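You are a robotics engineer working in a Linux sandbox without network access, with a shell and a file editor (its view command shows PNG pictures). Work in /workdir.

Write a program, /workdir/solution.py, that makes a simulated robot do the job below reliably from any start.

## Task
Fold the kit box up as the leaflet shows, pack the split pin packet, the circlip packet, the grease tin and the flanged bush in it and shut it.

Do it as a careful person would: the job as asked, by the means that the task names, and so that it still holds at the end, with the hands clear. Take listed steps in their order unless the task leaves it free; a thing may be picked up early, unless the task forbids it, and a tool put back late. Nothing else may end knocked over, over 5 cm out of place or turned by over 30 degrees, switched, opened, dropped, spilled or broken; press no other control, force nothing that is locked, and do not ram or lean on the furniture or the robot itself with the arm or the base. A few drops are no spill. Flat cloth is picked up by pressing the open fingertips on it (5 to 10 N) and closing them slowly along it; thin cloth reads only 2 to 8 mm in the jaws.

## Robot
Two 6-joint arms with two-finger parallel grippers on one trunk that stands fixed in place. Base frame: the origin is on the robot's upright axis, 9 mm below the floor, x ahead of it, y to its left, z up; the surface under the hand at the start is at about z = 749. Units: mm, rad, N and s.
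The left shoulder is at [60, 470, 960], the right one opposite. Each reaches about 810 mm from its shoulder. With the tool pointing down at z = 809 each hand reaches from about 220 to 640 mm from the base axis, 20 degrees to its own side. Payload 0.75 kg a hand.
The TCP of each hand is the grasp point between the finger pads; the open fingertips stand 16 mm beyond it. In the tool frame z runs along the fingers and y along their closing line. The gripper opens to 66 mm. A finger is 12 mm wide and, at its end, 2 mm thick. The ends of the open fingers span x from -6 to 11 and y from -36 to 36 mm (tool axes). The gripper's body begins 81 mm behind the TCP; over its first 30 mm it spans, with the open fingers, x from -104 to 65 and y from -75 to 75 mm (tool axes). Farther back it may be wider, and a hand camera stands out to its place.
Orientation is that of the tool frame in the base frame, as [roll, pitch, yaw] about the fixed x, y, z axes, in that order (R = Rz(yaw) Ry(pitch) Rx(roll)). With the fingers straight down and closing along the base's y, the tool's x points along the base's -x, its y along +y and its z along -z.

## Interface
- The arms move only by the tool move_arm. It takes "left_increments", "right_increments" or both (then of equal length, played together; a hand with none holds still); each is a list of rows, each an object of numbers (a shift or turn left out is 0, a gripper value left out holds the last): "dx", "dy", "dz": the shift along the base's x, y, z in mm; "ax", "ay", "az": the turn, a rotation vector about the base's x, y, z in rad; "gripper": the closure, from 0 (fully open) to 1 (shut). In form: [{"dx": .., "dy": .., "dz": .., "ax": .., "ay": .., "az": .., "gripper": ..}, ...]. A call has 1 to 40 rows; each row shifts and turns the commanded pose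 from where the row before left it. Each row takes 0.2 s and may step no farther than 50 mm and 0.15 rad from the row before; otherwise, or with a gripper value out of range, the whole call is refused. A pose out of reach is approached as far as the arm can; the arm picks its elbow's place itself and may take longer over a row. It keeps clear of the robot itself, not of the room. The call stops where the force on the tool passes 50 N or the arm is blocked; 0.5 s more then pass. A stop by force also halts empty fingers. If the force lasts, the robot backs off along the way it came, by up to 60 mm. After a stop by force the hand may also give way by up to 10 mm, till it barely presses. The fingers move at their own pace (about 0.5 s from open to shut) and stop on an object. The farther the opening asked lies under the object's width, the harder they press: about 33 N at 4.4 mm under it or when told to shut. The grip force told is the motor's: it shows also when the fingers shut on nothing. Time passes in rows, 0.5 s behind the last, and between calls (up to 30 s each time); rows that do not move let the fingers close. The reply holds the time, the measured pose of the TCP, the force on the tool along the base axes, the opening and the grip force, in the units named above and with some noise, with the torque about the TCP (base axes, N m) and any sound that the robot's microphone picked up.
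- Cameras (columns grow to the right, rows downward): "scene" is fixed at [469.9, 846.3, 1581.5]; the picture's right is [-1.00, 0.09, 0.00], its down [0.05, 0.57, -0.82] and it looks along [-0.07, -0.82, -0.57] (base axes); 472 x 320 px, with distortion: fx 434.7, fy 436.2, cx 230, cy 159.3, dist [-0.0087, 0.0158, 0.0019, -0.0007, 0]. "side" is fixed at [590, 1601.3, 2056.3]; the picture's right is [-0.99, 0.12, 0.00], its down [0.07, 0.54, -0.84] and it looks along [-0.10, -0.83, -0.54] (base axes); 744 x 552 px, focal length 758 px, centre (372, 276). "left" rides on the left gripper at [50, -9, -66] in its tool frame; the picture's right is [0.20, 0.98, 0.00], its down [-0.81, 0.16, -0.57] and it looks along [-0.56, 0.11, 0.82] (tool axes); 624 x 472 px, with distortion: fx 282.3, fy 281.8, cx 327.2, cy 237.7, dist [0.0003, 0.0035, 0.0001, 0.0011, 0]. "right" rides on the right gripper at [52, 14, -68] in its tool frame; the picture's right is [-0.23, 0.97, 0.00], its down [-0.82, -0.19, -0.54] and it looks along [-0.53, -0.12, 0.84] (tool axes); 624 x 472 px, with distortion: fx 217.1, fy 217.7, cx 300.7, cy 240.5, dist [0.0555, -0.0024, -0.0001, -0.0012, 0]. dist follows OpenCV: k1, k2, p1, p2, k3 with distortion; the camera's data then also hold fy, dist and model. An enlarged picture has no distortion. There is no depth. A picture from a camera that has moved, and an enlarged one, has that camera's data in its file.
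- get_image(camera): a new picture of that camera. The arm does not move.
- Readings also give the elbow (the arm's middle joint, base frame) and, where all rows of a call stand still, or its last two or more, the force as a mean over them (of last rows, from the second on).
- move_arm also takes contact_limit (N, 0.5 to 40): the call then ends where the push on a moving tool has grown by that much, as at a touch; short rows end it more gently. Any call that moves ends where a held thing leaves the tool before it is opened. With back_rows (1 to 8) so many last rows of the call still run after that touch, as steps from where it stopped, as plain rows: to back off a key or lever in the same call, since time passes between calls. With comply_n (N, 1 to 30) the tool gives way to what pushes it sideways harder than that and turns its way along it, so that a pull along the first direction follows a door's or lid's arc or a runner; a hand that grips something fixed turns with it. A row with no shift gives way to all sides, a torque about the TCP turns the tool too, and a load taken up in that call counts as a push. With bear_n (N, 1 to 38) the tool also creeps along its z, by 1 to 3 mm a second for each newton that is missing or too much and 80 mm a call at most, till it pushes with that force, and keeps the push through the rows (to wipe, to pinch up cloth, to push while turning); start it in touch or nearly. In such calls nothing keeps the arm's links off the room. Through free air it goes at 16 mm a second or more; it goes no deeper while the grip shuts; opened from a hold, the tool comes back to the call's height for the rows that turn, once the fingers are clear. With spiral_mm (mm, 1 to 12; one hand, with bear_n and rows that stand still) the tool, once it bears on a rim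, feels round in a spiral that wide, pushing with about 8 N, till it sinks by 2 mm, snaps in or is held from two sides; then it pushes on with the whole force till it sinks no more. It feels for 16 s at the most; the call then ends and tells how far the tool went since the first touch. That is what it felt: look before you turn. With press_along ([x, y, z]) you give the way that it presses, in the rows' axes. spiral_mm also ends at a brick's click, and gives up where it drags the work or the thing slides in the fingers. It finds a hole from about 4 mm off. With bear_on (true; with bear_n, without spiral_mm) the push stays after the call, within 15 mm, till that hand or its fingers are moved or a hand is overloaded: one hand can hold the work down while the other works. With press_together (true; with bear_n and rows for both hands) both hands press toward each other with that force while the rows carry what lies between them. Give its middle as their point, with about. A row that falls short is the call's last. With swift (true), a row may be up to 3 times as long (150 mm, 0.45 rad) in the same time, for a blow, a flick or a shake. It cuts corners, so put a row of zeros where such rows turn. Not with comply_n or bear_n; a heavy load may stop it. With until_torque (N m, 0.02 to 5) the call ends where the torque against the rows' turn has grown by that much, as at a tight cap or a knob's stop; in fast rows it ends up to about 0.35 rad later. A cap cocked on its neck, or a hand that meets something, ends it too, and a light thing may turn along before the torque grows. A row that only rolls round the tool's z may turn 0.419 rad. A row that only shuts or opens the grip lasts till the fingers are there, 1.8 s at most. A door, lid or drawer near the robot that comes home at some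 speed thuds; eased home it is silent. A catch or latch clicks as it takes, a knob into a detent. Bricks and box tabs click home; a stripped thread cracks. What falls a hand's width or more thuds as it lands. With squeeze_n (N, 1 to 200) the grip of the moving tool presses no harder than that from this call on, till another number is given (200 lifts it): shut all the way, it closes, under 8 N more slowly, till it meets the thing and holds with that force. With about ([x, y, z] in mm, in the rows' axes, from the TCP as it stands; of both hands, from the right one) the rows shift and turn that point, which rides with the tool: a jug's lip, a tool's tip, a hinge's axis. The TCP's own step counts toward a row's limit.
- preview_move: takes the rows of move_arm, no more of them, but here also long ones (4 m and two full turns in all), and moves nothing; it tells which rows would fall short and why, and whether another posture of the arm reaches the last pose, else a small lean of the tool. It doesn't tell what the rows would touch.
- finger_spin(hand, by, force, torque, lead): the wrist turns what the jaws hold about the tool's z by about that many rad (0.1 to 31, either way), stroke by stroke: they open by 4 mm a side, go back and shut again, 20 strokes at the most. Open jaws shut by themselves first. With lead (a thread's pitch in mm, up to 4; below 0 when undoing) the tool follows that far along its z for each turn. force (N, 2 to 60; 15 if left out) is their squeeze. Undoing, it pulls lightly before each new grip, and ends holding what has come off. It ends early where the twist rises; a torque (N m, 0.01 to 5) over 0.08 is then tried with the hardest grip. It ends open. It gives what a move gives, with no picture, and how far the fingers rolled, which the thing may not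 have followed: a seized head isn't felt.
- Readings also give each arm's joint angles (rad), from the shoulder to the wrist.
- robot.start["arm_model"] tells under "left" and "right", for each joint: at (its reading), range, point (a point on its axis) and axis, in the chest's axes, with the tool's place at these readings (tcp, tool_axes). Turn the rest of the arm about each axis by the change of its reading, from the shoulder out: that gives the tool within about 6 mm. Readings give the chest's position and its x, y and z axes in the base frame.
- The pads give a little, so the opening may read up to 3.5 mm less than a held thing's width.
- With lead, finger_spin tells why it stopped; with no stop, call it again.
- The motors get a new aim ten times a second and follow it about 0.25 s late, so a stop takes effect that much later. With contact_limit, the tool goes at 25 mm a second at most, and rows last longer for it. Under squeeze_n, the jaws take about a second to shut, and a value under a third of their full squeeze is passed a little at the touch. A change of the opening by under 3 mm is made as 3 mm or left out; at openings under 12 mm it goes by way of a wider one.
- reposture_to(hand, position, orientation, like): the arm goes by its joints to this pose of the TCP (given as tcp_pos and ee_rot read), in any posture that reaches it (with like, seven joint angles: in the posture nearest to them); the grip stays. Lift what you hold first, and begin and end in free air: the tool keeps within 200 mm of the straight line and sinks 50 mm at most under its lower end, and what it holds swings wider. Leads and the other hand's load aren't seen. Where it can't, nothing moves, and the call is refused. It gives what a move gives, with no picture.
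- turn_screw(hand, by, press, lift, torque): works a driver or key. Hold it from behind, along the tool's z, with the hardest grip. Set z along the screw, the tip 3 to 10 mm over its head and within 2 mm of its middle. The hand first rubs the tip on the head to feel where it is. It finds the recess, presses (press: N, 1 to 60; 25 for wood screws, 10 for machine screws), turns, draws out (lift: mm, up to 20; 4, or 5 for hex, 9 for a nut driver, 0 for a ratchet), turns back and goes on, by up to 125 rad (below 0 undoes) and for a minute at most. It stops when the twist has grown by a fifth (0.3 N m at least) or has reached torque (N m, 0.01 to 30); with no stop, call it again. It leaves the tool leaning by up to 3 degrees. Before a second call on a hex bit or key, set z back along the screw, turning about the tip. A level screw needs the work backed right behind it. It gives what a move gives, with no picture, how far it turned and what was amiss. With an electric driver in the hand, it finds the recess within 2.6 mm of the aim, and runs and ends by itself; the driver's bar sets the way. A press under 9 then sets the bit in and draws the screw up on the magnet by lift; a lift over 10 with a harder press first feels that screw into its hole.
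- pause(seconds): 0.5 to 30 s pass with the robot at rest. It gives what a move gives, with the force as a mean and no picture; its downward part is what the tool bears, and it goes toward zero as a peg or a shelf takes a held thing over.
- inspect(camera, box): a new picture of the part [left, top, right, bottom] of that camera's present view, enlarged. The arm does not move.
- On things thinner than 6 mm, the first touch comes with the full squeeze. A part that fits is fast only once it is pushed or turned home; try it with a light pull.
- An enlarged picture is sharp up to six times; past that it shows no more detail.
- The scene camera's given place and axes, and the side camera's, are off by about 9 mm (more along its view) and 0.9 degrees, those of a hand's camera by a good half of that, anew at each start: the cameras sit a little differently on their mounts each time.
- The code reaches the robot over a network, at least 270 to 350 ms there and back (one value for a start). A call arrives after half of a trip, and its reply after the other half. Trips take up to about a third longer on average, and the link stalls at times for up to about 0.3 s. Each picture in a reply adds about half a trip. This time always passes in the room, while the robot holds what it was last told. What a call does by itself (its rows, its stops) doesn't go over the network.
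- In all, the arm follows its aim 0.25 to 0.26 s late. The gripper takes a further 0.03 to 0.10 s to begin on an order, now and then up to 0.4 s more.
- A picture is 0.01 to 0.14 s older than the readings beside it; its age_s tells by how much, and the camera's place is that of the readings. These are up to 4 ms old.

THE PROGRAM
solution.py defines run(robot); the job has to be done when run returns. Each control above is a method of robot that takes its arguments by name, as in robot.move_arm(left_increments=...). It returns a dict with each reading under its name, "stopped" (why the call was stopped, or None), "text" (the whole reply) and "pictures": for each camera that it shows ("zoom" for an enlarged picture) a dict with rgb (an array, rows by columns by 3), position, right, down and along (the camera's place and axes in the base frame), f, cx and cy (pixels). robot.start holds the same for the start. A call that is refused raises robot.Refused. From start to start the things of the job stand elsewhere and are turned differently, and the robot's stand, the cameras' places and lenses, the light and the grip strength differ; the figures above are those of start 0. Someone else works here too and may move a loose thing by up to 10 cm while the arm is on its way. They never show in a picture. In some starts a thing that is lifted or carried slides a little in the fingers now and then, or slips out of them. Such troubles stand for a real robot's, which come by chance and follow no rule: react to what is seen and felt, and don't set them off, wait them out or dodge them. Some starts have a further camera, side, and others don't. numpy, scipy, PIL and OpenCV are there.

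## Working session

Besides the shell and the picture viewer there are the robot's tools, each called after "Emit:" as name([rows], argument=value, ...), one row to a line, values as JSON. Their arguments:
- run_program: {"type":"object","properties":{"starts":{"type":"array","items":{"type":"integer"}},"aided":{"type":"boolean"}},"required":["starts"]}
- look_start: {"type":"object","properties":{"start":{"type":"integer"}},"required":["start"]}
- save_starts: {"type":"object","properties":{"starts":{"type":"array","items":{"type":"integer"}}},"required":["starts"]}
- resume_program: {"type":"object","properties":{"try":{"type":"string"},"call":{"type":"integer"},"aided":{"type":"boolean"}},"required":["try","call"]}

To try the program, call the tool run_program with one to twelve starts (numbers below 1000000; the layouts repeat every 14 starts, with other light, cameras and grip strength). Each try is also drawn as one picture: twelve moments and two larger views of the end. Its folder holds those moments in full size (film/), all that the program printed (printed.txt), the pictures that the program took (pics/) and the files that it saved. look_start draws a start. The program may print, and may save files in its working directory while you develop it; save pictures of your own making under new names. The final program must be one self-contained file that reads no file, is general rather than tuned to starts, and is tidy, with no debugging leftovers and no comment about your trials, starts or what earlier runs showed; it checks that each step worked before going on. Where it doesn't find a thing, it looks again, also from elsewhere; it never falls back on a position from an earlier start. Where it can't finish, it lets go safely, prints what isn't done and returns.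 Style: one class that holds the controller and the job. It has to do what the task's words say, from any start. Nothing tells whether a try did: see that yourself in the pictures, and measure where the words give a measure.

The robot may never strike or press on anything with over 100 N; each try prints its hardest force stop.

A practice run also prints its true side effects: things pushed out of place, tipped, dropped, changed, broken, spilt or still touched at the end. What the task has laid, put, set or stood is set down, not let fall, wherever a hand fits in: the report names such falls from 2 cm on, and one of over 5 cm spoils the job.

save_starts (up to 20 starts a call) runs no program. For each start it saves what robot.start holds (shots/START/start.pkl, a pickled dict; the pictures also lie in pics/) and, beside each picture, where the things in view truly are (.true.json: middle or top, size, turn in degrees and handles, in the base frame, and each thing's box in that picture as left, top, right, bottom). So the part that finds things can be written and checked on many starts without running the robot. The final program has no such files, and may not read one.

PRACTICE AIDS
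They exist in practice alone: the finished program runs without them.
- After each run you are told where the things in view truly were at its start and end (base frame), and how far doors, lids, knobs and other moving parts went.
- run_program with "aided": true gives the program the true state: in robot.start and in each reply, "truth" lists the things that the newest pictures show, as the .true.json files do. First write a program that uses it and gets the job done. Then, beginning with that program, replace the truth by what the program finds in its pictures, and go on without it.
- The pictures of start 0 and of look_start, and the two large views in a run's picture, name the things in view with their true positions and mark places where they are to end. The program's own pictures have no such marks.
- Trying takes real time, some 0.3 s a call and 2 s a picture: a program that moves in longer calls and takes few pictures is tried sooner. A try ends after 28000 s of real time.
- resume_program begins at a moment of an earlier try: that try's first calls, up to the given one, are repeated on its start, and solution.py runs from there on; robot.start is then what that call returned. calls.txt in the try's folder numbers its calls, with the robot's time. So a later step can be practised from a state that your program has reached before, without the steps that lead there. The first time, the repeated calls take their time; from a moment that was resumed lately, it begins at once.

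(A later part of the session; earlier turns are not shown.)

```bash
cd /workdir; cat dev/core.py
```

```text
"""Folds the kit box, packs the four parts from the tray into it and shuts it."""
import contextlib
import copy
import itertools
import re

import cv2
import numpy as np
from scipy.ndimage import map_coordinates
from scipy.optimize import least_squares
from scipy.signal import fftconvolve
from scipy.spatial import ConvexHull
from scipy.spatial.transform import Rotation

inv, norm, rad = np.linalg.inv, np.linalg.norm, np.radians
deg = np.degrees  # dev
EX, EY, EZ = np.eye(3)


def rx(a):
    c, s = np.cos(a), np.sin(a)
    return np.array([[1, 0, 0], [0, c, -s], [0, s, c]])


def ry(a):
    c, s = np.cos(a), np.sin(a)
    return np.array([[c, 0, s], [0, 1, 0], [-s, 0, c]])


def rz(a):
    c, s = np.cos(a), np.sin(a)
    return np.array([[c, -s, 0], [s, c, 0], [0, 0, 1]])


def turn(vector):
    return cv2.Rodrigues(np.array(vector, float))[0]


def turn_of(matrix):
    return Rotation.from_matrix(matrix).as_rotvec()


def pose(rotation=None, place=(0, 0, 0)):
    frame = np.eye(4)
    frame[:3, 3] = place
    if rotation is not None:
        frame[:3, :3] = rotation
    return frame


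def put(frame, points):
    return np.asarray(points, float) @ frame[:3, :3].T + frame[:3, 3]


def unit(vector):
    vector = np.asarray(vector, float)
    return vector / np.maximum(norm(vector, axis=-1, keepdims=True), 1e-9)


def heading(frame):
    return np.arctan2(frame[1, 0], frame[0, 0])


def blend(first, second, share):
    swing = turn(share * turn_of(second[:3, :3] @ first[:3, :3].T))
    return pose(swing @ first[:3, :3], first[:3, 3] + share * (second[:3, 3] - first[:3, 3]))


def lattice(spans, step):
    axes = [np.linspace(low, high, int(np.ceil((high - low) / step)) + 1) for low, high in spans]
    return np.stack(np.meshgrid(*axes, indexing='ij'), -1).reshape(-1, len(spans))


def sample(image, pixels):
    return map_coordinates(image, [pixels[..., 1], pixels[..., 0]], order=1, mode='constant')


# The arms. Joint angles are mirrored for the left arm so that both share one model.
HANDS = {'left': -1, 'right': 1}
OTHER = {'left': 'right', 'right': 'left'}
UPPER_ARM, FOREARM, HAND = np.array([59.55, 0, 300]), 300.0, 199.8
LOW = np.array([-3.05, -1.81, 0.25, -3.05, -1.83, -3.05])
HIGH = np.array([3.05, 1.22, 3.10, 3.05, 2.19, 3.05])
GIVE = np.array([18, 4, 4, 40, 15, 40]) * 1e-3      # rad per N m
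TIP = pose(place=(4.2, 0, 16))                         # the fingertips in the tool frame
OPEN = 66.0
FINGER = np.array([(x, y, z) for z, xs, ys in (
    (16, (-2, 10), (0, 2)), (-32, (-18, 21), (3, 22)), (-50, (-25, 29), (5, 26)),
    (-62, (-25, 27), (5, 26)), (-80, (-20, 15), (5, 26))) for x in xs for y in ys], float)
FINGER_FACES = np.unique(ConvexHull(FINGER).equations.round(3), axis=0)
BLOCKS = np.array([((-38, 32), (-75, 75), (-112, -81)), ((-106, -30), (-25, 25), (-135, -84)),
                   ((-32, 32), (-38, 38), (-225, -110)), ((36, 68), (-32, 32), (-92, -56))], float)
BALL = 34 * np.r_[np.eye(3), -np.eye(3), unit(list(itertools.product((1, -1), repeat=3)))]
PLATFORM = lattice([(-200, 184), (-620, 620), (772, 838)], 2000)
SHELL = np.concatenate([lattice(block, 30) for block in BLOCKS])

# The blank, in its own frame: x to the right, y toward the lid, z up from the bench.
# Each panel: its parent, a point on its crease, the crease's axis and its outline.
CARD = 3.0
BENCH = 742.0                                          # a first guess; the cameras measure it


def both_halves(half):
    return half + [(-x, y) for x, y in reversed(half)]


PANELS = {
    'floor': (None, None, None, both_halves([(101.5, -71.5), (101.5, 71.5)])),
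    'front': ('floor', (0, -71.5), -EX, both_halves([(103, -120.7), (103, -77.5), (101.5, -71.5)])),
    'top': ('front', (0, -120.7), -EX, both_halves([(99, -127.7), (99, -120.7)])),
    'inner': ('top', (0, -127.7), -EX, both_halves(
        [(39, -174.8), (41, -177.7), (71, -177.7), (73, -174.8), (96.4, -174.8), (99, -127.7)])),
    'back': ('floor', (0, 71.5), EX, both_halves([(101.3, 71.5), (101.3, 120.7)])),
    'lid': ('back', (0, 120.7), EX, both_halves([(97, 120.7), (97, 254.2)])),
    'flap': ('lid', (0, 254.2), EX, both_halves([(92.4, 254.2), (80.3, 294.3)])),
}
for _s in (1, -1):
    for _name, _parent, _point, _axis, _outline in (
            ('side', 'floor', (101.5, 0), -_s * EY,
             [(101.5, -68.2), (150.7, -68.2), (150.7, 68.2), (101.5, 68.2)]),
            ('front ear', ('side', _s), (126.7, -68.2), -EX,
             [(104.5, -128.4), (138.8, -128.4), (148.7, -108.3), (148.7, -68.2), (104.5, -68.2)]),
            ('back ear', ('side', _s), (126.7, 68.2), EX,
             [(104.5, 68.2), (148.7, 68.2), (148.7, 104.3), (138.8, 124.5), (104.5, 124.5)]),
            ('wing', 'lid', (97, 187), -_s * EY,
             [(97, 126.8), (104.2, 128), (113.4, 133.7), (122.6, 144.1), (130.6, 157.1),
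              (137.8, 171.3), (137.8, 231.2), (97, 247.3)])):
        PANELS[_name, _s] = (_parent, (_s * _point[0], _point[1]), _axis,
                             [(_s * x, y) for x, y in _outline][::_s])
CREASES = [name for name in PANELS if name != 'floor']


def rim_points():
    """Points round each panel: its number, the place, the way out, and the number of the panel creased there."""
    for number, (name, panel) in enumerate(PANELS.items()):
        ring = np.pad(panel[3], ((0, 0), (0, 1)))
        for a, b in zip(ring, np.roll(ring, -1, 0)):
            length, way = norm(b - a), unit(b - a)
            out = np.cross(way, EZ)
            crease = sum(k for k, (parent, point, axis, _) in enumerate(PANELS.values())
                         if k and (parent == name or k == number) and abs(axis @ way) > .99 and abs((a[:2] - point) @ out[:2]) < 1)
            for along in np.linspace(2.5, length - 2.5, int(length / 5) + 1) if length > 8 else ():
                yield number, a + along * way, out, crease


RIMS = [np.array(column) for column in zip(*rim_points())]
BOUNDS = np.array([np.resize(ConvexHull(panel[3]).equations, (8, 3)) for panel in PANELS.values()])


class Core:
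    """Controller."""
    squeeze = 200
    dry = clicked = False

    def __init__(self, robot):
        self.robot = robot
        self.now = robot.start
        chest = np.array(robot.start['chest position'])
        self.shoulder = {h: chest + robot.start['arm_model'][h]['point'][1] for h in HANDS}
        self.zero = {h: np.zeros(6) for h in HANDS}          # true joint angles less the readings
        self.mount = {}                                      # each hand camera in its tool frame
        self.aim = {h: pose(place=8 * EZ) @ self.reading(h) for h in HANDS}      # the commanded pose
        self.drift = {h: np.zeros(6) for h in HANDS}         # the way each joint last moved
        self.push = {h: np.zeros(3) for h in HANDS}
        self.width = {h: self.now[h + '_gripper_width'] for h in HANDS}
        self.goal = {h: self.joints(h) for h in HANDS}
        self.lag, self.lag_spread = {}, {}
        for hand in HANDS:
            self.lag[hand] = np.r_[np.zeros(6), 2.5, 2, 6, 1.5, 3, 4, 2, 4, 2, 1.4, np.zeros(6)]
            spread = np.r_[3, 3, 4, 15, 15, 8, .5, .5, 5, 1, 2, 2, 1, 2, 1, .4, np.ones(6)]
            self.lag_spread[hand] = np.diag(spread ** 2)
            self.mount[hand] = inv(self.reading(hand)) @ self.lens_pose(robot.start['pictures'][hand])
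        self.fixed = {name: self.lens_pose(shot) for name, shot in robot.start['pictures'].items()
                      if name not in HANDS}
        self.lens = {name: {k: v for k, v in shot.items() if k != 'rgb'}
                     for name, shot in robot.start['pictures'].items()}
        self.rest = {'left': np.array([-.55, -.2, 1.85, 0, 1.45, 0]), 'right': np.array([.3, -.2, 1.85, 0, 1.45, 0])}
        self.box = None
        self.fold = dict.fromkeys(CREASES, 0.0)

    # ------------------------------------------------------------------ kinematics

    def chain(self, hand, q):
        """The joints' axes, a point on each axis, and the tool frame."""
        waist = rz(q[0])
        elbow = self.shoulder[hand] + waist @ ry(q[1]) @ UPPER_ARM
        fore = waist @ ry(q[1] + q[2]) @ rz(q[3])
        wrist = elbow + FOREARM * fore[:, 2]
        tool = fore @ ry(q[4]) @ rz(q[5])
        axes = np.array([EZ, waist[:, 1], waist[:, 1], fore[:, 2], fore[:, 1], tool[:, 2]])
        points = np.array([self.shoulder[hand]] * 2 + [elbow] + [wrist] * 3)
        return axes, points, pose(tool, wrist + HAND * tool[:, 2])

    def solve(self, hand, tool, near):
        """The joint angles nearest to `near` for a tool frame; out of reach, the stretched arm."""
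        wrist = tool[:3, 3] - HAND * tool[:3, 2] - self.shoulder[hand]
        upper, crank = norm(UPPER_ARM), np.arctan2(UPPER_ARM[0], UPPER_ARM[2])
        bend = np.arccos(np.clip((wrist @ wrist - upper ** 2 - FOREARM ** 2) / (2 * upper * FOREARM), -1, 1))
        lean = (np.arctan2(np.hypot(*wrist[:2]), wrist[2])
                - np.arctan2(FOREARM * np.sin(bend), upper + FOREARM * np.cos(bend)))
        waist = np.arctan2(wrist[1], wrist[0])
        m = (rz(waist) @ ry(lean + bend)).T @ tool[:3, :3]
        q = np.array([waist, lean - crank, bend + crank, np.arctan2(m[1, 2], m[0, 2]),
                      np.arccos(np.clip(m[2, 2], -1, 1)), np.arctan2(m[2, 1], -m[2, 0])])
        if near is None:
            return q
        flipped = q + [0, 0, 0, np.pi, -2 * q[4], np.pi]
        options = [near + (x - near + np.pi) % (2 * np.pi) - np.pi for x in (q, flipped)]
        return min(options, key=lambda x: np.abs(x - near).sum())

    def reading(self, hand):
        return pose(Rotation.from_euler('xyz', self.now[hand + '_ee_rot']).as_matrix(),
                    self.now[hand + '_tcp_pos'])

    def joints(self, hand):
        if self.dry:
            return self.goal[hand]
        s = HANDS[hand]
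        told = np.delete(self.now[hand + '_joint angles'], 2) * [s, 1, 1, s, 1, s]
        tool = self.reading(hand)
        axes, points, model = self.chain(hand, told)
        miss = np.r_[(tool[:3, 3] - model[:3, 3]) / .1, turn_of(tool[:3, :3] @ model[:3, :3].T) / 1e-3]
        slope = np.r_[np.cross(axes, model[:3, 3] - points).T / .1, axes.T / 1e-3]
        return told + np.linalg.solve(slope.T @ slope + np.eye(6) / 7e-4 ** 2, slope.T @ miss)

    def tip_at(self, hand, q):
        return self.chain(hand, q + self.zero[hand])[2] @ TIP

    def joints_for(self, hand, tip, near):
        zero = self.zero[hand]
        return self.solve(hand, tip @ inv(TIP), None if near is None else near + zero) - zero

    def tip(self, hand):
        """Where the fingertips truly are."""
        return self.tip_at(hand, self.joints(hand))

    def wanted(self, hand):
        """Where the fingertips were last sent."""
        return self.tip_at(hand, self.goal[hand])

    # ------------------------------------------------------------------ motion

    def lag_terms(self, hand, q, drift, relief=0):
        """Maps the lag model (aim offset, sag, friction, local rest) to each joint's lag in rad."""
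        axes, points, tool = self.chain(hand, q)
        weights = ((1, .79, .27 * points[1] + .73 * points[2]), (2, .73, .37 * points[2] + .63 * points[3]),
                   (5, .96, put(tool, (-15, 0, -106))))
        load = np.zeros(6)
        for last, mass, place in weights:
            load[:last + 1] += (np.cross(place - points, -9.81e-3 * mass * EZ) * axes).sum(1)[:last + 1]
        slope = np.r_[np.cross(axes, tool[:3, 3] - points).T * 1e-3, axes.T * .2]
        offset = np.linalg.solve(slope.T @ slope + 1e-4 * np.eye(6), slope.T) * [1, 1, 1, .2, .2, .2]
        return 1e-3 * np.c_[offset, np.diag(load)[:, [1, 2, 4]], -np.diag(drift),
                            -np.eye(6)[1] * drift * np.abs(load - relief), np.eye(6)]

    def learn_lag(self, hand, travel):
        """Kalman update of the lag model from an arm at rest in free air."""
        q = self.joints(hand)
        terms = self.lag_terms(hand, q, self.drift[hand])
        axes, points, tool = self.chain(hand, q)
        slope = np.r_[np.cross(axes, tool[:3, 3] - points).T / .6, axes.T / 4e-3]
        miss = slope @ (q - self.solve(hand, self.aim[hand], q) - terms @ self.lag[hand])
        terms = slope @ terms
        spread = self.lag_spread[hand]
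        spread[-6:, -6:] += np.diag([1, 2, 3, 2, 2, 2]) ** 2 * min(1, .1 + 3 * travel)
        gain = spread @ terms.T @ inv(terms @ spread @ terms.T + np.eye(6))
        self.lag[hand] = self.lag[hand] + gain @ miss
        self.lag_spread[hand] = spread - gain @ terms @ spread
        self.advance(hand, self.lag[hand][:6] * np.repeat((1, 1e-3), 3))
        self.lag[hand][:6] = 0

    def advance(self, hand, step):
        self.aim[hand] = pose(turn(step[3:]) @ self.aim[hand][:3, :3], self.aim[hand][:3, 3] + step[:3])

    def row(self, hand, q, push, width):
        """The rows that bring the joints to q, with the fingertips pushing as asked."""
        self.drift[hand] = np.clip(self.drift[hand] + (q - self.goal[hand]) / 8e-4, -1, 1)
        self.goal[hand], self.push[hand], self.width[hand] = q, push, width
        axes, points, tool = self.chain(hand, q)
        torque = np.cross(axes, (tool @ TIP)[:3, 3] - points) @ push * 1e-3
        order = q - self.lag_terms(hand, q, self.drift[hand], torque) @ self.lag[hand] + GIVE * torque
        aim, last = self.chain(hand, order)[2], self.aim[hand]
        step = np.r_[aim[:3, 3] - last[:3, 3], turn_of(aim[:3, :3] @ last[:3, :3].T)]
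        step /= max(1, norm(step[:3]) / 45, norm(step[3:]) / .14)
        self.advance(hand, step)
        row = dict(zip(('dx', 'dy', 'dz', 'ax', 'ay', 'az'), step.tolist()))
        return dict(row, gripper=float(np.clip(1 - width / OPEN, 0, 1)))

    def play(self, tracks, free=True):
        """Plays one list of (joints, push, width) for each hand, a row for each entry."""
        if self.dry:
            for hand, track in tracks.items():
                self.goal[hand], self.push[hand], self.width[hand] = track[-1]
            return
        before, length, done = dict(self.goal), max(map(len, tracks.values())), 0
        while done < length:
            count = -(-(length - done) // -(-(length - done) // 40))
            rows = {hand + '_increments': [self.row(hand, *track[min(done + k, len(track) - 1)]) for k in range(count)]
                    for hand, track in tracks.items()}
            self.now = self.robot.move_arm(**rows, squeeze_n=self.squeeze)
            self.clicked |= 'click' in self.now['text']
            fault = self.now['stopped']
            if fault:
                for hand in HANDS:
                    if self.push[hand].any():
                        tracks.setdefault(hand, [(self.goal[hand], self.push[hand], self.width[hand])])
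                    self.resume(hand)
                slip = re.search(r'row (\d+).*left the tool', fault)
                if not slip:
                    raise RuntimeError(f"a move was {fault.split(' (the')[0]}")
                print('  slip stop', slip[1])  # dev
< truncated lines 312-412 >
...  else:
            lens = self.lens[camera]
            centre = put(inv(self.fixed[camera]), about)
            middle, reach = self.pixels(lens, centre), lens['f'] * radius / centre[2] * np.array([1.25, .85])
            size = 2 * np.array([lens['cx'], lens['cy']])
            frame = np.r_[np.clip(middle - reach, 0, size - 40), np.clip(middle + reach, 30, size - 10)]
            shot = dict(self.robot.inspect(camera=camera, box=[int(v) for v in frame])['pictures']['zoom'])
        shot['name'] = camera
        if camera in HANDS:
            shot['q'] = self.joints(camera)
            shot['pose'] = self.chain(camera, shot['q'] + self.zero[camera])[2] @ self.mount[camera]
        else:
            shot['pose'] = self.fixed[camera]
        image = shot['rgb'].astype('f4')
        shot['tan'] = cv2.GaussianBlur(image[..., 0] - image[..., 2], (0, 0), .8)
        shot['hue'] = cv2.GaussianBlur(shot['tan'] / (image.sum(2) + 60), (0, 0), 1.5)
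        shot['light'] = np.log(cv2.GaussianBlur(image.sum(2), (0, 0), .7) + 30)
        hidden, lumps = np.zeros(image.shape[:2], 'u1'), [PLATFORM] * (camera not in HANDS)
        for hand in HANDS:
            lumps += self.hulls(hand, self.joints(hand), self.now[hand + '_gripper_width'])[:2 if hand == camera else None]
        for lump in lumps:
            lump = put(inv(shot['pose']), lump)
            if lump[:, 2].max() > 20:
                lump[:, 2] = np.maximum(lump[:, 2], 3)
                corners = np.clip(self.pixels(shot, lump), -2e4, 2e4).astype('i4')
                cv2.fillConvexPoly(hidden, cv2.convexHull(corners), 1)
        hidden[[0, -1]] = hidden[:, [0, -1]] = 1
        shot['free'] = 1 - cv2.dilate(hidden, np.ones((9, 9))).astype('f4')
        return shot

    def seen_on(self, shot, layer, points):
        """A layer of a picture at points in the room, and whether they are in sight."""
        local = put(inv(shot['pose']), points)
        spots = self.pixels(shot, local)
        return sample(shot[layer], spots), (sample(shot['free'], spots) > .99) & (local[..., 2] > 0)

    def search(self, shots, layer, contrast, points, ways, spans, yaws, step, order=1, taken=()):
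        """The level pose at which a layer falls off most along `ways` at `points`, and the share that does.

        With order 2 a rise counts as much as a fall. `taken` lists places and radii that are left out."""
        xs, ys = (np.arange(low, high, step) for low, high in spans)
        fields = {}
        for level in np.unique(points[:, 2]):
            grid = np.stack(np.meshgrid(xs, ys, level, indexing='ij'), -1)[:, :, 0]
            total, count = 0, 0
            for shot in shots:
                view, sight = self.seen_on(shot, layer, grid)
                sight = cv2.erode(sight.astype('u1'), np.ones((5, 5)))
                slope = -np.tensordot([1, 1j], np.gradient(cv2.GaussianBlur(view, (0, 0), .8)), 1)
                total, count = total + sight * (slope / np.hypot(np.abs(slope), contrast)) ** order, count + sight
            fields[level] = total / np.maximum(count, len(shots) ** .5)
        size, best = int(norm(points[:, :2], axis=1).max() / step) + 1, (-1, None)
        for yaw in yaws:
            cells = size - np.rint((points @ rz(yaw).T)[:, :2] / step).astype(int)
            weights = np.conj((ways @ rz(yaw).T)[:, :2] @ [1, 1j]) ** order / len(points)
            score = 0
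            for level, field in fields.items():
                kernel, own = np.zeros((2 * size + 1,) * 2, complex), points[:, 2] == level
                np.add.at(kernel, tuple(cells[own].T), weights[own])
                score = score + fftconvolve(field, kernel, 'same').real
            for place, radius in taken:
                score[np.hypot(xs[:, None] - place[0], ys - place[1]) < radius] = -1
            if score.max() > best[0]:
                i, j = np.unravel_index(score.argmax(), score.shape)
                best = score.max(), pose(rz(yaw), (xs[i], ys[j], 0))
        return best

    # ------------------------------------------------------------------ the card in pictures

    @staticmethod
    def frames(fold):
        """Takes each panel from the flat blank to its folded place."""
        frames = {'floor': np.eye(4)}
        for name in CREASES:
            parent, point, axis, _ = PANELS[name]
            swing, point = turn(axis * rad(fold[name])), np.array([*point, CARD / 2])
            frames[name] = frames[parent] @ pose(swing, point - swing @ point)
        return frames

    @staticmethod
    def hits(frames, eye, points):
        """How far along each ray from the eye (1 at its point) the card is first met."""
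        back = inv(list(frames.values()))[:, :3].astype('f4')
        start, rays = back @ np.r_[eye, 1][:, None].astype('f4'), back[..., :3] @ (points - eye).T.astype('f4')
        share = (np.clip(start[:, 2:], 0, CARD) - start[:, 2:]) / (rays[:, 2:] + 1e-9)
        bounds = BOUNDS.astype('f4')
        inside = (bounds[..., :2] @ (start + share * rays)[:, :2] < .5 - bounds[..., 2:]).all(1)
        return np.where(inside & (share[:, 0] > 0), share[:, 0], np.inf).min(0)

    def rims(self, shot, box, fold, skip=1):
        """Where a face of the card should be seen to end: panel, flat point, way out, and if no card lies behind."""
        frames, eye = self.frames(fold), put(inv(box), shot['pose'][:3, 3])
        owner, flat, outward, crease = (column[::skip] for column in RIMS)
        sight = (inv(list(frames.values())) @ np.r_[eye, 1])[owner, :3] - flat
        flat, far = flat + CARD * (sight[:, 2:] > 0) * EZ, norm(sight, axis=1)
        local = put(inv(shot['pose']) @ box, self.folded(frames, owner, flat))
        keep = (np.abs(sight[:, 2]) > .15 * far) & (local[:, 2] > .48 * far) & (np.r_[90, list(fold.values())][crease] > 15)
        cut = (crease == 0) & (CARD * (sight * outward).sum(1) * shot['f'] > 1.5 * far ** 2)
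        owner, flat, outward, far, cut = owner[keep], flat[keep], outward[keep], far[keep], cut[keep]
        probes = np.concatenate([self.folded(frames, owner, flat + way * outward) for way in (-2, 0, 3, 7)])
        behind = (self.hits(frames, eye, probes).reshape(4, -1) - 1) * far
        alone = np.isinf(behind[2:]).all(0)
        keep = (behind[:2] > -2).all(0) & (cut | (behind[2:] > 10).all(0))
        return owner[keep], flat[keep], outward[keep], alone[keep]

    @staticmethod
    def folded(frames, owner, flat):
        stack = np.array(list(frames.values()))[owner]
        return np.einsum('nij,nj->ni', stack[:, :3, :3], flat) + stack[:, :3, 3]

    def match(self, shot, box, fold, reach, skip=1):
        """Looks across each expected rim, `reach` pixels either way, for the end of the face's colour."""
        owner, flat, outward, _ = self.rims(shot, box, fold, skip)
        frames, view = self.frames(fold), inv(shot['pose']) @ box
        spot, ahead, beyond = self.pixels(shot, put(view, [self.folded(frames, owner, flat + way)
                                                           for way in (0, outward @ rz(np.pi / 2), outward)]))
        across = unit((ahead - spot)[:, ::-1] * [1, -1])
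        across *= np.sign((across * (beyond - spot)).sum(1))[:, None]
        steps = np.arange(-reach - 1, reach + 1.1, .5)
        line = spot[:, None] + across[:, None] * steps[:, None]
        tan, light, free = (sample(shot[layer], line) for layer in ('tan', 'light', 'free'))
        shade = np.abs(light[:, :-2] - light[:, 2:])
        fall = np.maximum(tan[:, :-2] - tan[:, 2:], 10 * shade / np.hypot(shade, .12)) * (free[:, 1:-1] > .99)
        peak = (fall * (1 - .5 * (steps[1:-1] / (reach + 1)) ** 2))[:, 1:-1].argmax(1) + 1
        a, b, c = (fall[np.arange(len(spot)), peak + k] for k in (-1, 0, 1))
        shift = steps[peak + 1] + np.clip(.25 * (a - c) / np.minimum(a - 2 * b + c, -1e-6), -.5, .5)
        sought = sample(shot['free'], spot) > .99
        found = sought & (b > 3) & (b >= a) & (b >= c)
        return dict(owner=owner[found], flat=flat[found], across=across[found], sought=owner[sought], strength=b[found],
                    spot=(spot + across * shift[:, None])[found])

    def misses(self, shot, found, view, frames):
        """How many pixels each matched rim lies from where a model puts it."""
        model = self.pixels(shot, put(view, self.folded(frames, found['owner'], found['flat'])))
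        return ((model - found['spot']) * found['across']).sum(1)

    def align(self, shot, slack):
        """The camera's pose from the flat blank, starting up to `slack` rad off."""
        _, flat, outward, _ = self.rims(shot, self.box, self.fold, 2)
        view, frames = inv(shot['pose']) @ self.box, self.frames(self.fold)
        grid = np.arange(-slack, slack + 1e-6, 4 / shot['f'])
        swings = Rotation.from_rotvec(list(itertools.product(grid, grid, np.linspace(-.6, .6, 5) * slack))).as_matrix()
        inner, outer = (self.pixels(shot, put(view, flat + d * outward) @ swings.transpose(0, 2, 1)) for d in (-4, 4))
        score = (np.clip(sample(shot['hue'], inner) - sample(shot['hue'], outer), -.06, .06)
                 * sample(shot['free'], inner) * sample(shot['free'], outer)).sum(1)
        shot['pose'] = shot['pose'] @ pose(swings[score.argmax()].T)
        for reach in (10, 5, 3, 2):
            found, start = self.match(shot, self.box, self.fold, reach), shot['pose']

            def moved(x):
                return start @ pose(turn(x[:3] / 200), x[3:])
            fit = least_squares(lambda x: np.r_[self.misses(shot, found, inv(moved(x)) @ self.box, frames), x * .03],
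                                np.zeros(6), loss='cauchy', f_scale=reach / 5)
            shot['pose'] = moved(fit.x)
        shot['weight'] = np.linalg.cholesky(inv(.4 * inv(fit.jac.T @ fit.jac + 1e-4 * np.eye(6)) + .1 * np.eye(6))).T
        good = (np.abs(fit.fun[:-6]) < .8).sum()
        return good > 50 and good > .6 * len(found['sought'])

    # ------------------------------------------------------------------ calibration

    def find_blank(self):
        """The flat blank's rough pose, from whichever camera shows it best."""
        _, flat, outward, _ = self.rims(dict(pose=pose(rx(np.pi), (0, 0, 5e3)), f=1), np.eye(4), self.fold)
        for waist in (None, .5, .9, .2):
            if waist is not None:
                self.swing('right', np.array([waist, -.2, 1.5, 0, 1.75, 0]))
            finds = []
            for camera in ('right', *self.fixed):
                shot = self.shoot(camera)
                finds.append((*self.search([shot], 'hue', .01, flat * [1, 1, 0] + BENCH * EZ, outward,
                                           ((-100, 900), (-750, 500)), rad(np.arange(0, 360, 4)), 8), shot))
            for share, place, shot in sorted(finds, key=lambda find: -find[0]):
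                self.box = place @ pose(place=BENCH * EZ)
                if share > .25 and self.align(shot, .06):
                    print('blank', shot['name'], round(share, 2))  # dev
                    return
        raise RuntimeError('the blank is not to be seen')

    def viewpoints(self, hand, count):
        """Postures that look at the blank and between them pin down the joints' zero errors."""
        random, middle = np.random.default_rng(0), put(self.box, (0, 40, 0))
        bearing = np.arctan2(*(middle - self.shoulder[hand])[1::-1])
        options = []
        for _ in range(4000):
            lean = turn((random.uniform(-.7, .7), random.uniform(-.9, .35), 0))
            tool = rz(bearing) @ lean @ rz(random.uniform(-1.7, 1.7)) @ ry(np.pi)
            sight = tool @ self.mount[hand][:3, :3] @ unit((0, -.35, 1))
            place = middle - sight * random.uniform(200, 340) - tool @ self.mount[hand][:3, 3]
            q = self.solve(hand, pose(tool, place), None)
            wrist = place - HAND * tool[:, 2]
            if (q[1] < 1.1 and .55 < q[2] < 2.9 and .45 < q[4] < 2 and abs(q[3]) < 1.3 and abs(q[5]) < 2 and sight[2] < -.6
                    and place[2] > middle[2] + 110 and min(place[0], wrist[0]) > 260
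                    and put(inv(self.box), wrist)[1] < 200):
                axes, points, frame = self.chain(hand, q)
                eye = put(frame, self.mount[hand][:3, 3])
                axes, points = np.r_[axes, tool.T, [EZ]], np.r_[points, [eye] * 3, [middle]]
                slope = np.c_[np.r_[np.cross(axes, eye - points).T, 200 * axes.T] * .03,
                              np.r_[np.c_[tool, np.eye(3)], np.zeros((3, 6))] * 5]
                options.append((q, slope.T @ slope))
                if len(options) == 150:
                    break
        known, chosen = np.eye(16), []
        for _ in range(min(count, len(options))):
            q, gain = options.pop(int(np.argmax([np.linalg.slogdet(known + gain)[1] for _, gain in options])))
            known = known + gain
            chosen.append(q)
        return sorted(chosen, key=lambda q: q[5])

    def calibrate(self):
        """Finds the joints' zero errors, the cameras' seats and the blank's pose in one fit."""
        told, rough, views, shots = dict(self.mount), self.box, [], []
        spread = np.r_[np.tile([.03, .015, .02, .05, .05, .05, .008, .008, .008, 4, 4, 4], 2), .1, 30, 30, 20]

        def unpack(x):
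            x = x * spread
            for k, hand in enumerate(HANDS):
                own = x[12 * k:12 * k + 12]
                self.zero[hand], self.mount[hand] = own[:6], told[hand] @ pose(turn(own[6:9]), own[9:])
            self.box = rough @ pose(rz(x[24]), x[25:])

        def errors(x):
            unpack(x)
            parts = [x]
            for hand, q, seen, weight in views:
                gap = inv(self.box @ seen) @ self.chain(hand, q + self.zero[hand])[2] @ self.mount[hand]
                parts.append(weight @ np.r_[200 * turn_of(gap[:3, :3]), gap[:3, 3]])
            return np.concatenate(parts)

        x = np.zeros(len(spread))
        for hand in ('right', 'left'):
            for q in self.viewpoints(hand, 9):
                self.swing(hand, q, width=OPEN)
                self.wait(.5)
                shot = self.shoot(hand)
                shots.append(shot)
                if self.align(shot, np.interp(sum(view[0] == hand for view in views), (0, 1, 3, 4), (.22, .14, .14, .05))):
                    views.append((hand, shot['q'], inv(self.box) @ shot['pose'], shot['weight']))
                    x = least_squares(errors, x, loss='soft_l1', f_scale=2, max_nfev=15).x
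                    unpack(x)
            self.swing(hand, self.rest[hand])
            if sum(view[0] == hand for view in views) < 4:
                raise RuntimeError(f'the {hand} camera has too few views of the blank')
        misfits = norm(errors(x)[len(x):].reshape(-1, 6), axis=1)
        print('calibration', len(views), np.round(misfits, 1), np.abs(x).max().round(1))  # dev
        if np.percentile(misfits, 80) > 8 or misfits[-1] > 15 or np.abs(x).max() > 6:
            raise RuntimeError('the views of the blank do not agree')
        return shots
```

```bash
cd /workdir; sed -n 308,415p dev/core.py; cat dev/see.py
```

```text
                slip = re.search(r'row (\d+).*left the tool', fault)
                if not slip:
                    raise RuntimeError(f"a move was {fault.split(' (the')[0]}")
                print('  slip stop', slip[1])  # dev
                count = int(slip[1]) - (done + int(slip[1]) == length)
            done += count
        for hand in tracks:
            if hand + ' hand out of reach' in self.now['text']:
                print('  out of reach', hand)  # dev
                self.resume(hand)
                if norm((self.tip(hand) - self.tip_at(hand, tracks[hand][-1][0]))[:3, 3]) > 12:
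                    raise RuntimeError(f'the {hand} hand fell short')
            elif free and norm(self.push[hand]) < .01:
                self.learn_lag(hand, np.abs(self.goal[hand] - before[hand]).max())

    def resume(self, hand):
        """Takes the commanded pose up again after a stop, which leaves the arm floating where it is."""
        q = self.goal[hand] = self.joints(hand)
        self.push[hand], self.drift[hand] = np.zeros(3), np.zeros(6)
        self.aim[hand] = self.chain(hand, q - self.lag_terms(hand, q, self.drift[hand]) @ self.lag[hand])[2]
        self.lag_spread[hand][:6, :6] += np.diag([4, 4, 4, 12, 12, 12]) ** 2

    def track(self, hand, tips, speed, push=None, width=None):
        """Rows through the fingertip poses, eased in and out; push and width change on the way."""
        rate, last = min(.55, speed / 60), self.wanted(hand)
        postures, places, times = [self.goal[hand]], [-1], [0]
        for index, tip in enumerate(tips):
            length, angle = norm(tip[:3, 3] - last[:3, 3]), norm(turn_of(tip[:3, :3] @ last[:3, :3].T))
            count = int(max(length / 8, angle / .03)) + 1
            for share in np.arange(1, count + 1) / count:
                q = self.joints_for(hand, blend(last, tip, share), postures[-1])
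                times.append(times[-1] + max(length / count / speed, angle / count / rate,
                                             np.abs(q - postures[-1]).max() / rate / 1.2, 1e-3))
                postures.append(q)
                places.append(index - 1 + share)
            last = tip
        postures = np.array(postures)
        if (postures[1:] < LOW).any() or (postures[1:] > HIGH).any():
            raise RuntimeError(f'the {hand} hand cannot reach')
        count = int(np.ceil(times[-1] / .2)) + 2
        pace = np.minimum(1, np.minimum(np.arange(1, count + 1) / 2, np.arange(count, 0, -1) / 3))
        pushes = np.vstack([self.push[hand], self.push[hand] if push is None else push])
        widths = np.atleast_1d(self.width[hand] if width is None else width)
        rows = []
        for share in np.cumsum(pace) / pace.sum():
            place = np.interp(share * times[-1], times, places)
            stage = share if len(pushes) == 2 else place + 1
            rows.append((np.array([np.interp(share * times[-1], times, column) for column in postures.T]),
                         np.array([np.interp(stage, np.arange(len(pushes)), column) for column in pushes.T]),
                         np.interp(place, np.arange(len(widths)), widths)))
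        return rows

    def move(self, hand, *tips, speed=100, push=None, width=None, free=True):
        self.play({hand: self.track(hand, tips or [self.wanted(hand)], speed, push, width)}, free)

    def settle(self, hand, within=1.0):
        for _ in range(3):
            if norm(self.tip(hand)[:3, 3] - self.wanted(hand)[:3, 3]) < within:
                break
            goal, self.goal[hand] = self.goal[hand], self.joints(hand)
            self.play({hand: [(goal, self.push[hand], self.width[hand])]})

    def wait(self, seconds):
        if not self.dry:
            self.now = self.robot.pause(seconds=seconds)

    def swing(self, hand, q, width=None):
        """Goes through free air by the joints."""
        start = self.goal[hand]
        tips = [self.tip_at(hand, start + share * (q - start)) for share in np.linspace(0, 1, 13)[1:]]
        self.move(hand, *tips, speed=170, width=width)

    # ------------------------------------------------------------------ cameras

    @staticmethod
    def lens_pose(shot):
        u, _, v = np.linalg.svd(np.c_[shot['right'], shot['down'], shot['along']])
        return pose(u @ v, shot['position'])

    @staticmethod
    def pixels(shot, points):
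        """Projects points given in the camera's frame."""
        depth = np.maximum(points[..., 2], 1e-3)
        x, y = points[..., 0] / depth, points[..., 1] / depth
        k = shot.get('dist', np.zeros(5))
        r = np.minimum(x * x + y * y, 3.5)
        gain = 1 + r * (k[0] + r * (k[1] + r * k[4]))
        a, b = np.clip(x, -2, 2), np.clip(y, -2, 2)
        u = x * gain + 2 * k[2] * a * b + k[3] * (r + 2 * a * a)
        v = y * gain + 2 * k[3] * a * b + k[2] * (r + 2 * b * b)
        return np.stack([shot['f'] * u + shot['cx'], shot.get('fy', shot['f']) * v + shot['cy']], -1)

    def hulls(self, hand, q, width):
        """The arm as convex lumps, each given by its corners."""
        _, points, tool = self.chain(hand, q + self.zero[hand])
        crank = points[1] + rz(q[0]) @ ry(q[1]) @ (UPPER_ARM * EZ)
        return ([put(tool, (FINGER + width / 2 * EY) * [1, s, 1]) for s in (1, -1)]
                + [put(tool, list(itertools.product(*block))) for block in BLOCKS]
                + [np.r_[points[2] + BALL, points[3] + BALL], np.r_[points[1] + 1.6 * BALL, points[2] + BALL, crank + BALL]])

    def shoot(self, camera, about=None, radius=200):
        """A picture with its true camera pose and a mask of what the arms leave in sight."""
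        if about is None:
            shot = dict(self.robot.get_image(camera=camera)['pictures'][camera])
        else:
            lens = self.lens[camera]
            centre = put(inv(self.fixed[camera]), about)
            middle, reach = self.pixels(lens, centre), lens['f'] * radius / centre[2] * np.array([1.25, .85])
from core import *

TRAY = np.array([93.0, 112.0, 13.0])                   # half its sides along the rim, and the rim's height
TRAY_FLOOR, PART_HEIGHT = 3.5, 17.5
LEAFLET = np.array([210.0, 155.0, 265.0])              # half its width, and its top edge from its foot
SHAPES = {('front', 'top', 'inner'): ((0, 0, 0), (0, 30, 8), (25, 45, 10), (52, 50, 15), (52, 60, 50), (52, 45, 105), (90, 86, 94)),
          ('back', 'lid', 'flap'): ((0, 0, 0), (0, 0, 45), (20, 10, 48), (40, 6, 48), (40, 25, 55), (5, 25, 55), (48, 43, 55),
                                    (69, 47, 55), (86, 60, 55), (86, 79, 92), (89, 91, 86))}
GRID = lattice([(-240, 240), (-240, 240), (0, 0)], 1).reshape(481, 481, 3)
CORNERS = (np.repeat(range(len(PANELS)), 12),
           np.concatenate([np.c_[np.resize(panel[3], (12, 2)), [CARD / 2] * 12] for panel in PANELS.values()]))


def border(half, step):
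    """Points round a rectangle, and the way out at each."""
    rows = [(side * half[k] * way + along * np.cross(way, EZ), side * way)
            for k, way in enumerate((EX, EY)) for side in (1, -1)
            for along in np.linspace(6 - half[1 - k], half[1 - k] - 6, int(2 * half[1 - k] / step))]
    return np.array(rows).transpose(1, 0, 2)


def disc(radius):
    return cv2.getStructuringElement(cv2.MORPH_ELLIPSE, (2 * radius + 1,) * 2)


def outlines(mask):
    return cv2.findContours(mask, cv2.RETR_EXTERNAL, cv2.CHAIN_APPROX_NONE)[0]


class See(Core):
    fast = ()

    def find_leaflet(self, shots):
        """The middle of the leaflet's foot, by its bright border and its dark drawings."""
        marks = [(x, 4, 0, -1) for x in range(-200, 201, 20)]
        marks += [(210 * side, up, side, 0) for side in (1, -1) for up in (17, 50, 85, 145, 230)] * 2
        marks += [(x, up, 0, way) for x in range(60, 141, 20) for up, way in ((17, 1), (85, -1))]
        marks += [(middle + side * half, up, -side, 0) for side in (1, -1) for middle, half, up in (
            (100, 48, 50), (-100, 56, 50), (-52, 34, 145), (50, 30, 145), (150, 45, 145), (-150, 42, 230))]
        x, up, *ways = np.array(marks, float).T
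        level = self.box[2, 3] * EZ
        share, place = self.search(shots, 'light', .04, np.c_[x, up / 2, up * .866] + level, np.c_[(*ways, 0 * x)],
                                   ((0, 1200), (-1000, 600)), rad(np.arange(-210, -20, 2.5)), 8)
        self.share = share  # dev
        return place @ pose(place=level) if share > .3 else None

    def find_tray(self, shots, about, reach, taken=()):
        points, ways = border(TRAY, 10)
        points, ways, level = np.r_[points + 4 * ways, points - 4 * ways], np.r_[-ways, ways], self.box[2, 3] * EZ
        points += level + 11 * EZ
        for reach, yaws, step in ((reach, np.arange(-45, 45, 3), 4), (170, np.arange(-3, 4), 2.5)):
            share, about = self.search(shots, 'light', .015, points, ways, np.add.outer(about[:2, 3], (-reach, reach)),
                                       heading(about) + rad(yaws), step, taken=taken)
        self.share = share  # dev
        return about @ pose(place=level) if share > .2 else None

    def stand_out(self, shot, ground, zones, height):
        """Where, at a height over the ground, the picture differs from each zone's plain colour, and where it sees at all."""
        spots = self.pixels(shot, put(inv(shot['pose']) @ ground, GRID + height * EZ)).astype('f4')
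        sight = cv2.remap(shot['free'], spots, None, cv2.INTER_NEAREST) > .99
        view = np.log(cv2.GaussianBlur(cv2.remap(shot['rgb'], spots, None, cv2.INTER_LINEAR), (0, 0), .8) + 15.)
        zones = [zone for zone in zones if (sight & zone).sum() > 3000]
        odd = sight & np.any(zones, 0)
        for zone in zones:
            view -= np.median(view[sight & zone], 0)
            for _ in range(3):
                plain = sight & zone & (np.ptp(view, axis=2) < .15) & (np.abs(view.mean(2)) < .25)
                view -= (GRID + EZ) @ np.linalg.lstsq((GRID + EZ)[plain], view[plain], rcond=None)[0]
            odd &= ~zone | (np.hypot(np.ptp(view, axis=2), np.maximum(view.mean(2), 0)) > .25)
        odd = cv2.morphologyEx(cv2.morphologyEx(odd.astype('u1'), cv2.MORPH_CLOSE, disc(2)), cv2.MORPH_OPEN, disc(1))
        for ring in outlines(odd):
            cv2.fillPoly(odd, [cv2.convexHull(ring) if np.ptp(ring, axis=0).max() < 60 else ring], 1)
        return odd, sight

    def find_parts(self, shot, ground, zones):
        """The footprints of the parts on a ground made of plain zones: first those that lie flat, then those on edge."""
        layers, sights = zip(*[self.stand_out(shot, ground, zones, height) for height in (1, PART_HEIGHT, 2 * PART_HEIGHT)])
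        flat, sight, parts = layers[0] * layers[1], cv2.erode((sights[0] & sights[1]).astype('u1'), disc(2)), []
        on_edge = layers[1] * layers[2] * (1 - cv2.dilate(cv2.erode(flat, disc(13)), disc(22)))
        self.solid = flat.copy()  # dev
        for solid, core, longest in ((flat, 13, 78), (flat, 16, 78), (flat, 18, 82), (flat, 13, 82), (on_edge, 6, 90)):
            gap, owner = cv2.distanceTransformWithLabels(1 - cv2.erode(solid, disc(core)), cv2.DIST_L2, 5)
            for label in range(1, owner.max() + 1):
                blob = cv2.morphologyEx(solid * (owner == label) * (gap < 1.35 * core), cv2.MORPH_OPEN, disc(4))
                if not blob.any():
                    continue
                ring = max(outlines(blob), key=len)[:, 0, ::-1]
                middle, sides, angle = cv2.minAreaRect(GRID[tuple(ring.T)][:, :2].astype('f4'))
                if min(sides) < 58 and 30 < max(sides) < longest:
                    solid[blob > 0] = 0
                    parts.append(dict(frame=ground @ pose(rz(rad(angle + 90 * (sides[0] > sides[1]))), (*middle, 0)),
                                      sides=np.sort(sides), whole=sight[tuple(ring.T)].all(),
                                      round=core > 6 and cv2.contourArea(cv2.convexHull(ring)) < .86 * sides[0] * sides[1]))
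        return parts

    # ------------------------------------------------------------------ the half folded box

    def locate(self, shots, skip, reach, step):
        """Searches round the box's last place for where its rims fit best."""
        moves = lattice([(-reach, reach)] * 2 + [(-reach, reach)], step)
        boxes = np.array([self.box @ pose(rz(a / 160), (x, y, 0)) for x, y, a in moves])
        score = -norm(moves, axis=1) / reach * .1
        for shot in shots:
            owner, flat, outward, alone = self.rims(shot, self.box, self.fold, 2)
            keep, frames, views = alone & ~np.isin(owner, skip), self.frames(self.fold), inv(shot['pose']) @ boxes
            inner, outer = (self.pixels(shot, self.folded(frames, owner, flat + way * outward)[keep] @ views[:, :3, :3].transpose(0, 2, 1)
                                        + views[:, None, :3, 3]) for way in (-step, step))
            score += (np.clip(sample(shot['hue'], inner) - sample(shot['hue'], outer), -.06, .06)
                      * sample(shot['free'], inner) * sample(shot['free'], outer)).sum(1)
        self.box = boxes[score.argmax()]

    def shadow(self, shot, fold):
        """The card's outline in a picture of a quarter of the size."""
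        mask, view = np.zeros(shot['free'][::4, ::4].shape, 'u1'), inv(shot['pose']) @ self.box
        spots = self.pixels(shot, put(view, self.folded(self.frames(fold), *CORNERS)))
        for ring in np.clip(4 * spots, -1e5, 1e5).astype('i4').reshape(len(PANELS), -1, 2):
            cv2.fillConvexPoly(mask, cv2.convexHull(ring), 1, shift=4)
        return mask > 0

    def tint(self, shot):
        """For each pixel of that size: its area in square cm, counted against the card where it lacks the card's colour."""
        hue, free, inside = shot['hue'][::4, ::4], shot['free'][::4, ::4] > .99, self.shadow(shot, self.fold)
        if min((free & inside).sum(), (free & ~inside).sum()) < 200:
            return 0 * hue
        card, ground = np.percentile(hue[free & inside], 60), np.percentile(hue[free & ~inside], 40)
        area = (.4 * norm(shot['pose'][:3, 3] - put(self.box, (0, 0, 25))) / shot['f']) ** 2
        return free * min(area, .2) * np.clip((4 * hue - 2 * card - 2 * ground) / max(card - ground, .06), -1, 1)

    def evidence(self, shots, fold):
        """How well the pictures bear these folds out, by the card's rims and its outline."""
        finds = [self.match(shot, self.box, fold, 2.5, 2) for shot in shots]
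        return sum(2 * np.minimum(found['strength'] / 8, 1).sum() - .7 * len(found['sought'])
                   + .5 * shot['tint'][self.shadow(shot, fold)].sum() for shot, found in zip(shots, finds))

    def refine(self, shots, spread, reaches):
        """Fits the box's place and folds to the rims; returns the share of them that was found."""
        box, fold = self.box, np.array([self.fold[name] for name in CREASES])
        scale = np.r_[.05, 8, 8, [spread[name] for name in CREASES], [1.2] * 3 * len(shots)]

        def errors(x):
            y = x * scale
            self.box, self.fold = box @ pose(rz(y[0]), (*y[1:3], 0)), dict(zip(CREASES, fold + y[3:3 + len(fold)]))
            frames = self.frames(self.fold)
            parts = [self.misses(shot, found, pose(place=slip) @ inv(shot['pose']) @ self.box, frames)
                     for shot, found, slip in zip(shots, finds, y[3 + len(fold):].reshape(-1, 3))]
            gaps = np.concatenate(parts) / reach * 3
            return np.r_[np.sign(gaps) * np.sqrt(np.log1p(gaps ** 2)) * .7, x]
        x = np.zeros(len(scale))
        for reach in reaches:
            finds = [self.match(shot, self.box, self.fold, reach) for shot in shots]
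            x = least_squares(errors, x, max_nfev=8).x
            rest = errors(x)[:-len(x)]
        return (np.abs(rest) < .8).sum() / (sum(len(found['sought']) for found in finds) + 30)

    def fit(self, shots, changed):
        """The box's place and folds from pictures, where the creases named may be far from their guess."""
        moving = set(changed)
        for name in CREASES:
            if PANELS[name][0] in moving:
                moving.add(name)
        skip, start, fits = [k for k, name in enumerate(PANELS) if name in moving], (self.box, self.fold), []
        for reach, step in ((24, 4), (126, 7)):
            self.box, self.fold = start
            self.locate(shots, skip, reach, step)
            self.refine(shots, dict.fromkeys(CREASES, .5), (6, 3))
            for shot in shots:
                shot['tint'] = self.tint(shot)
            for name in sorted(changed, key=CREASES.index) + [name for name in CREASES if name not in self.fast]:
                guess, rate = start[1][name], .12 if name in changed else .3
                most = np.clip(guess + 25, 30 * (name in changed), 97 if name in ('back', 'lid') else 180)
                angles = {self.fold[name], *np.arange(0, most, 5 if name in changed else 8.)}
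                self.fold = max(({**self.fold, name: angle} for angle in angles),
                                key=lambda fold: self.evidence(shots, fold) - rate * min(abs(fold[name] - guess), 30)
                                - 4 * (name not in changed and fold[name] != self.fold[name]))
            loose = [name for name in CREASES if name in changed or abs(self.fold[name] - start[1][name]) > 3]
            share = self.refine(shots, {name: 8 if name in loose else 1 for name in CREASES}, (5, 3, 2))
            fits.append((share, self.box, self.fold))
            if share > .35:
                break
        share, self.box, self.fold = fits[-1 if share > fits[0][0] + .05 else 0]
        self.fold = {name: start[1][name] if name in self.fast else angle * (angle > 3.5 or start[1][name] < 0)
                     for name, angle in self.fold.items()}
        return share

    def refit(self, shots):
        """As fit, for a box that may have sprung into any of its usual shapes."""
        start, fits = (self.box, self.fold), []
        for moved in (False, True):
            self.box, self.fold = start
            for shot in shots:
                shot['tint'] = self.tint(shot)
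            if moved:
                self.fit(shots, ())
            for names, shapes in SHAPES.items():
                if names[0] not in self.fast:
                    self.fold = max([self.fold] + [{**self.fold, **dict(zip(names, shape))} for shape in shapes],
                                    key=lambda fold: self.evidence(shots, fold))
                    share = self.fit(shots, names)
            fits.append((share, self.box, self.fold))
            if share > .5:
                break
        share, self.box, self.fold = max(fits, key=lambda fit: fit[0])
        if share < .15:
            self.box, self.fold = start
            raise RuntimeError('the box is not to be made out')

    def glance(self):
        middle = put(self.box, (0, 50, 25))
        shots = [self.shoot(camera, middle, 240) for camera in self.fixed]
        for hand in HANDS:
            if not shots or unit(put(inv(self.tip(hand) @ inv(TIP) @ self.mount[hand]), middle))[2] > .3 and norm((self.tip(hand)[:3, 3] - middle)[:2]) < 330:
                shots.append(self.shoot(hand))
        return shots

    def look(self, expect=(), place=None):
        """Brings the box's place and folds up to date, from what is expected and what the cameras show."""
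        self.fold.update(expect)
        self.box = self.box if place is None else place
        if not self.dry and self.fit(self.glance(), list(expect)) < .12:
            raise RuntimeError('the box is not where it should be')
```

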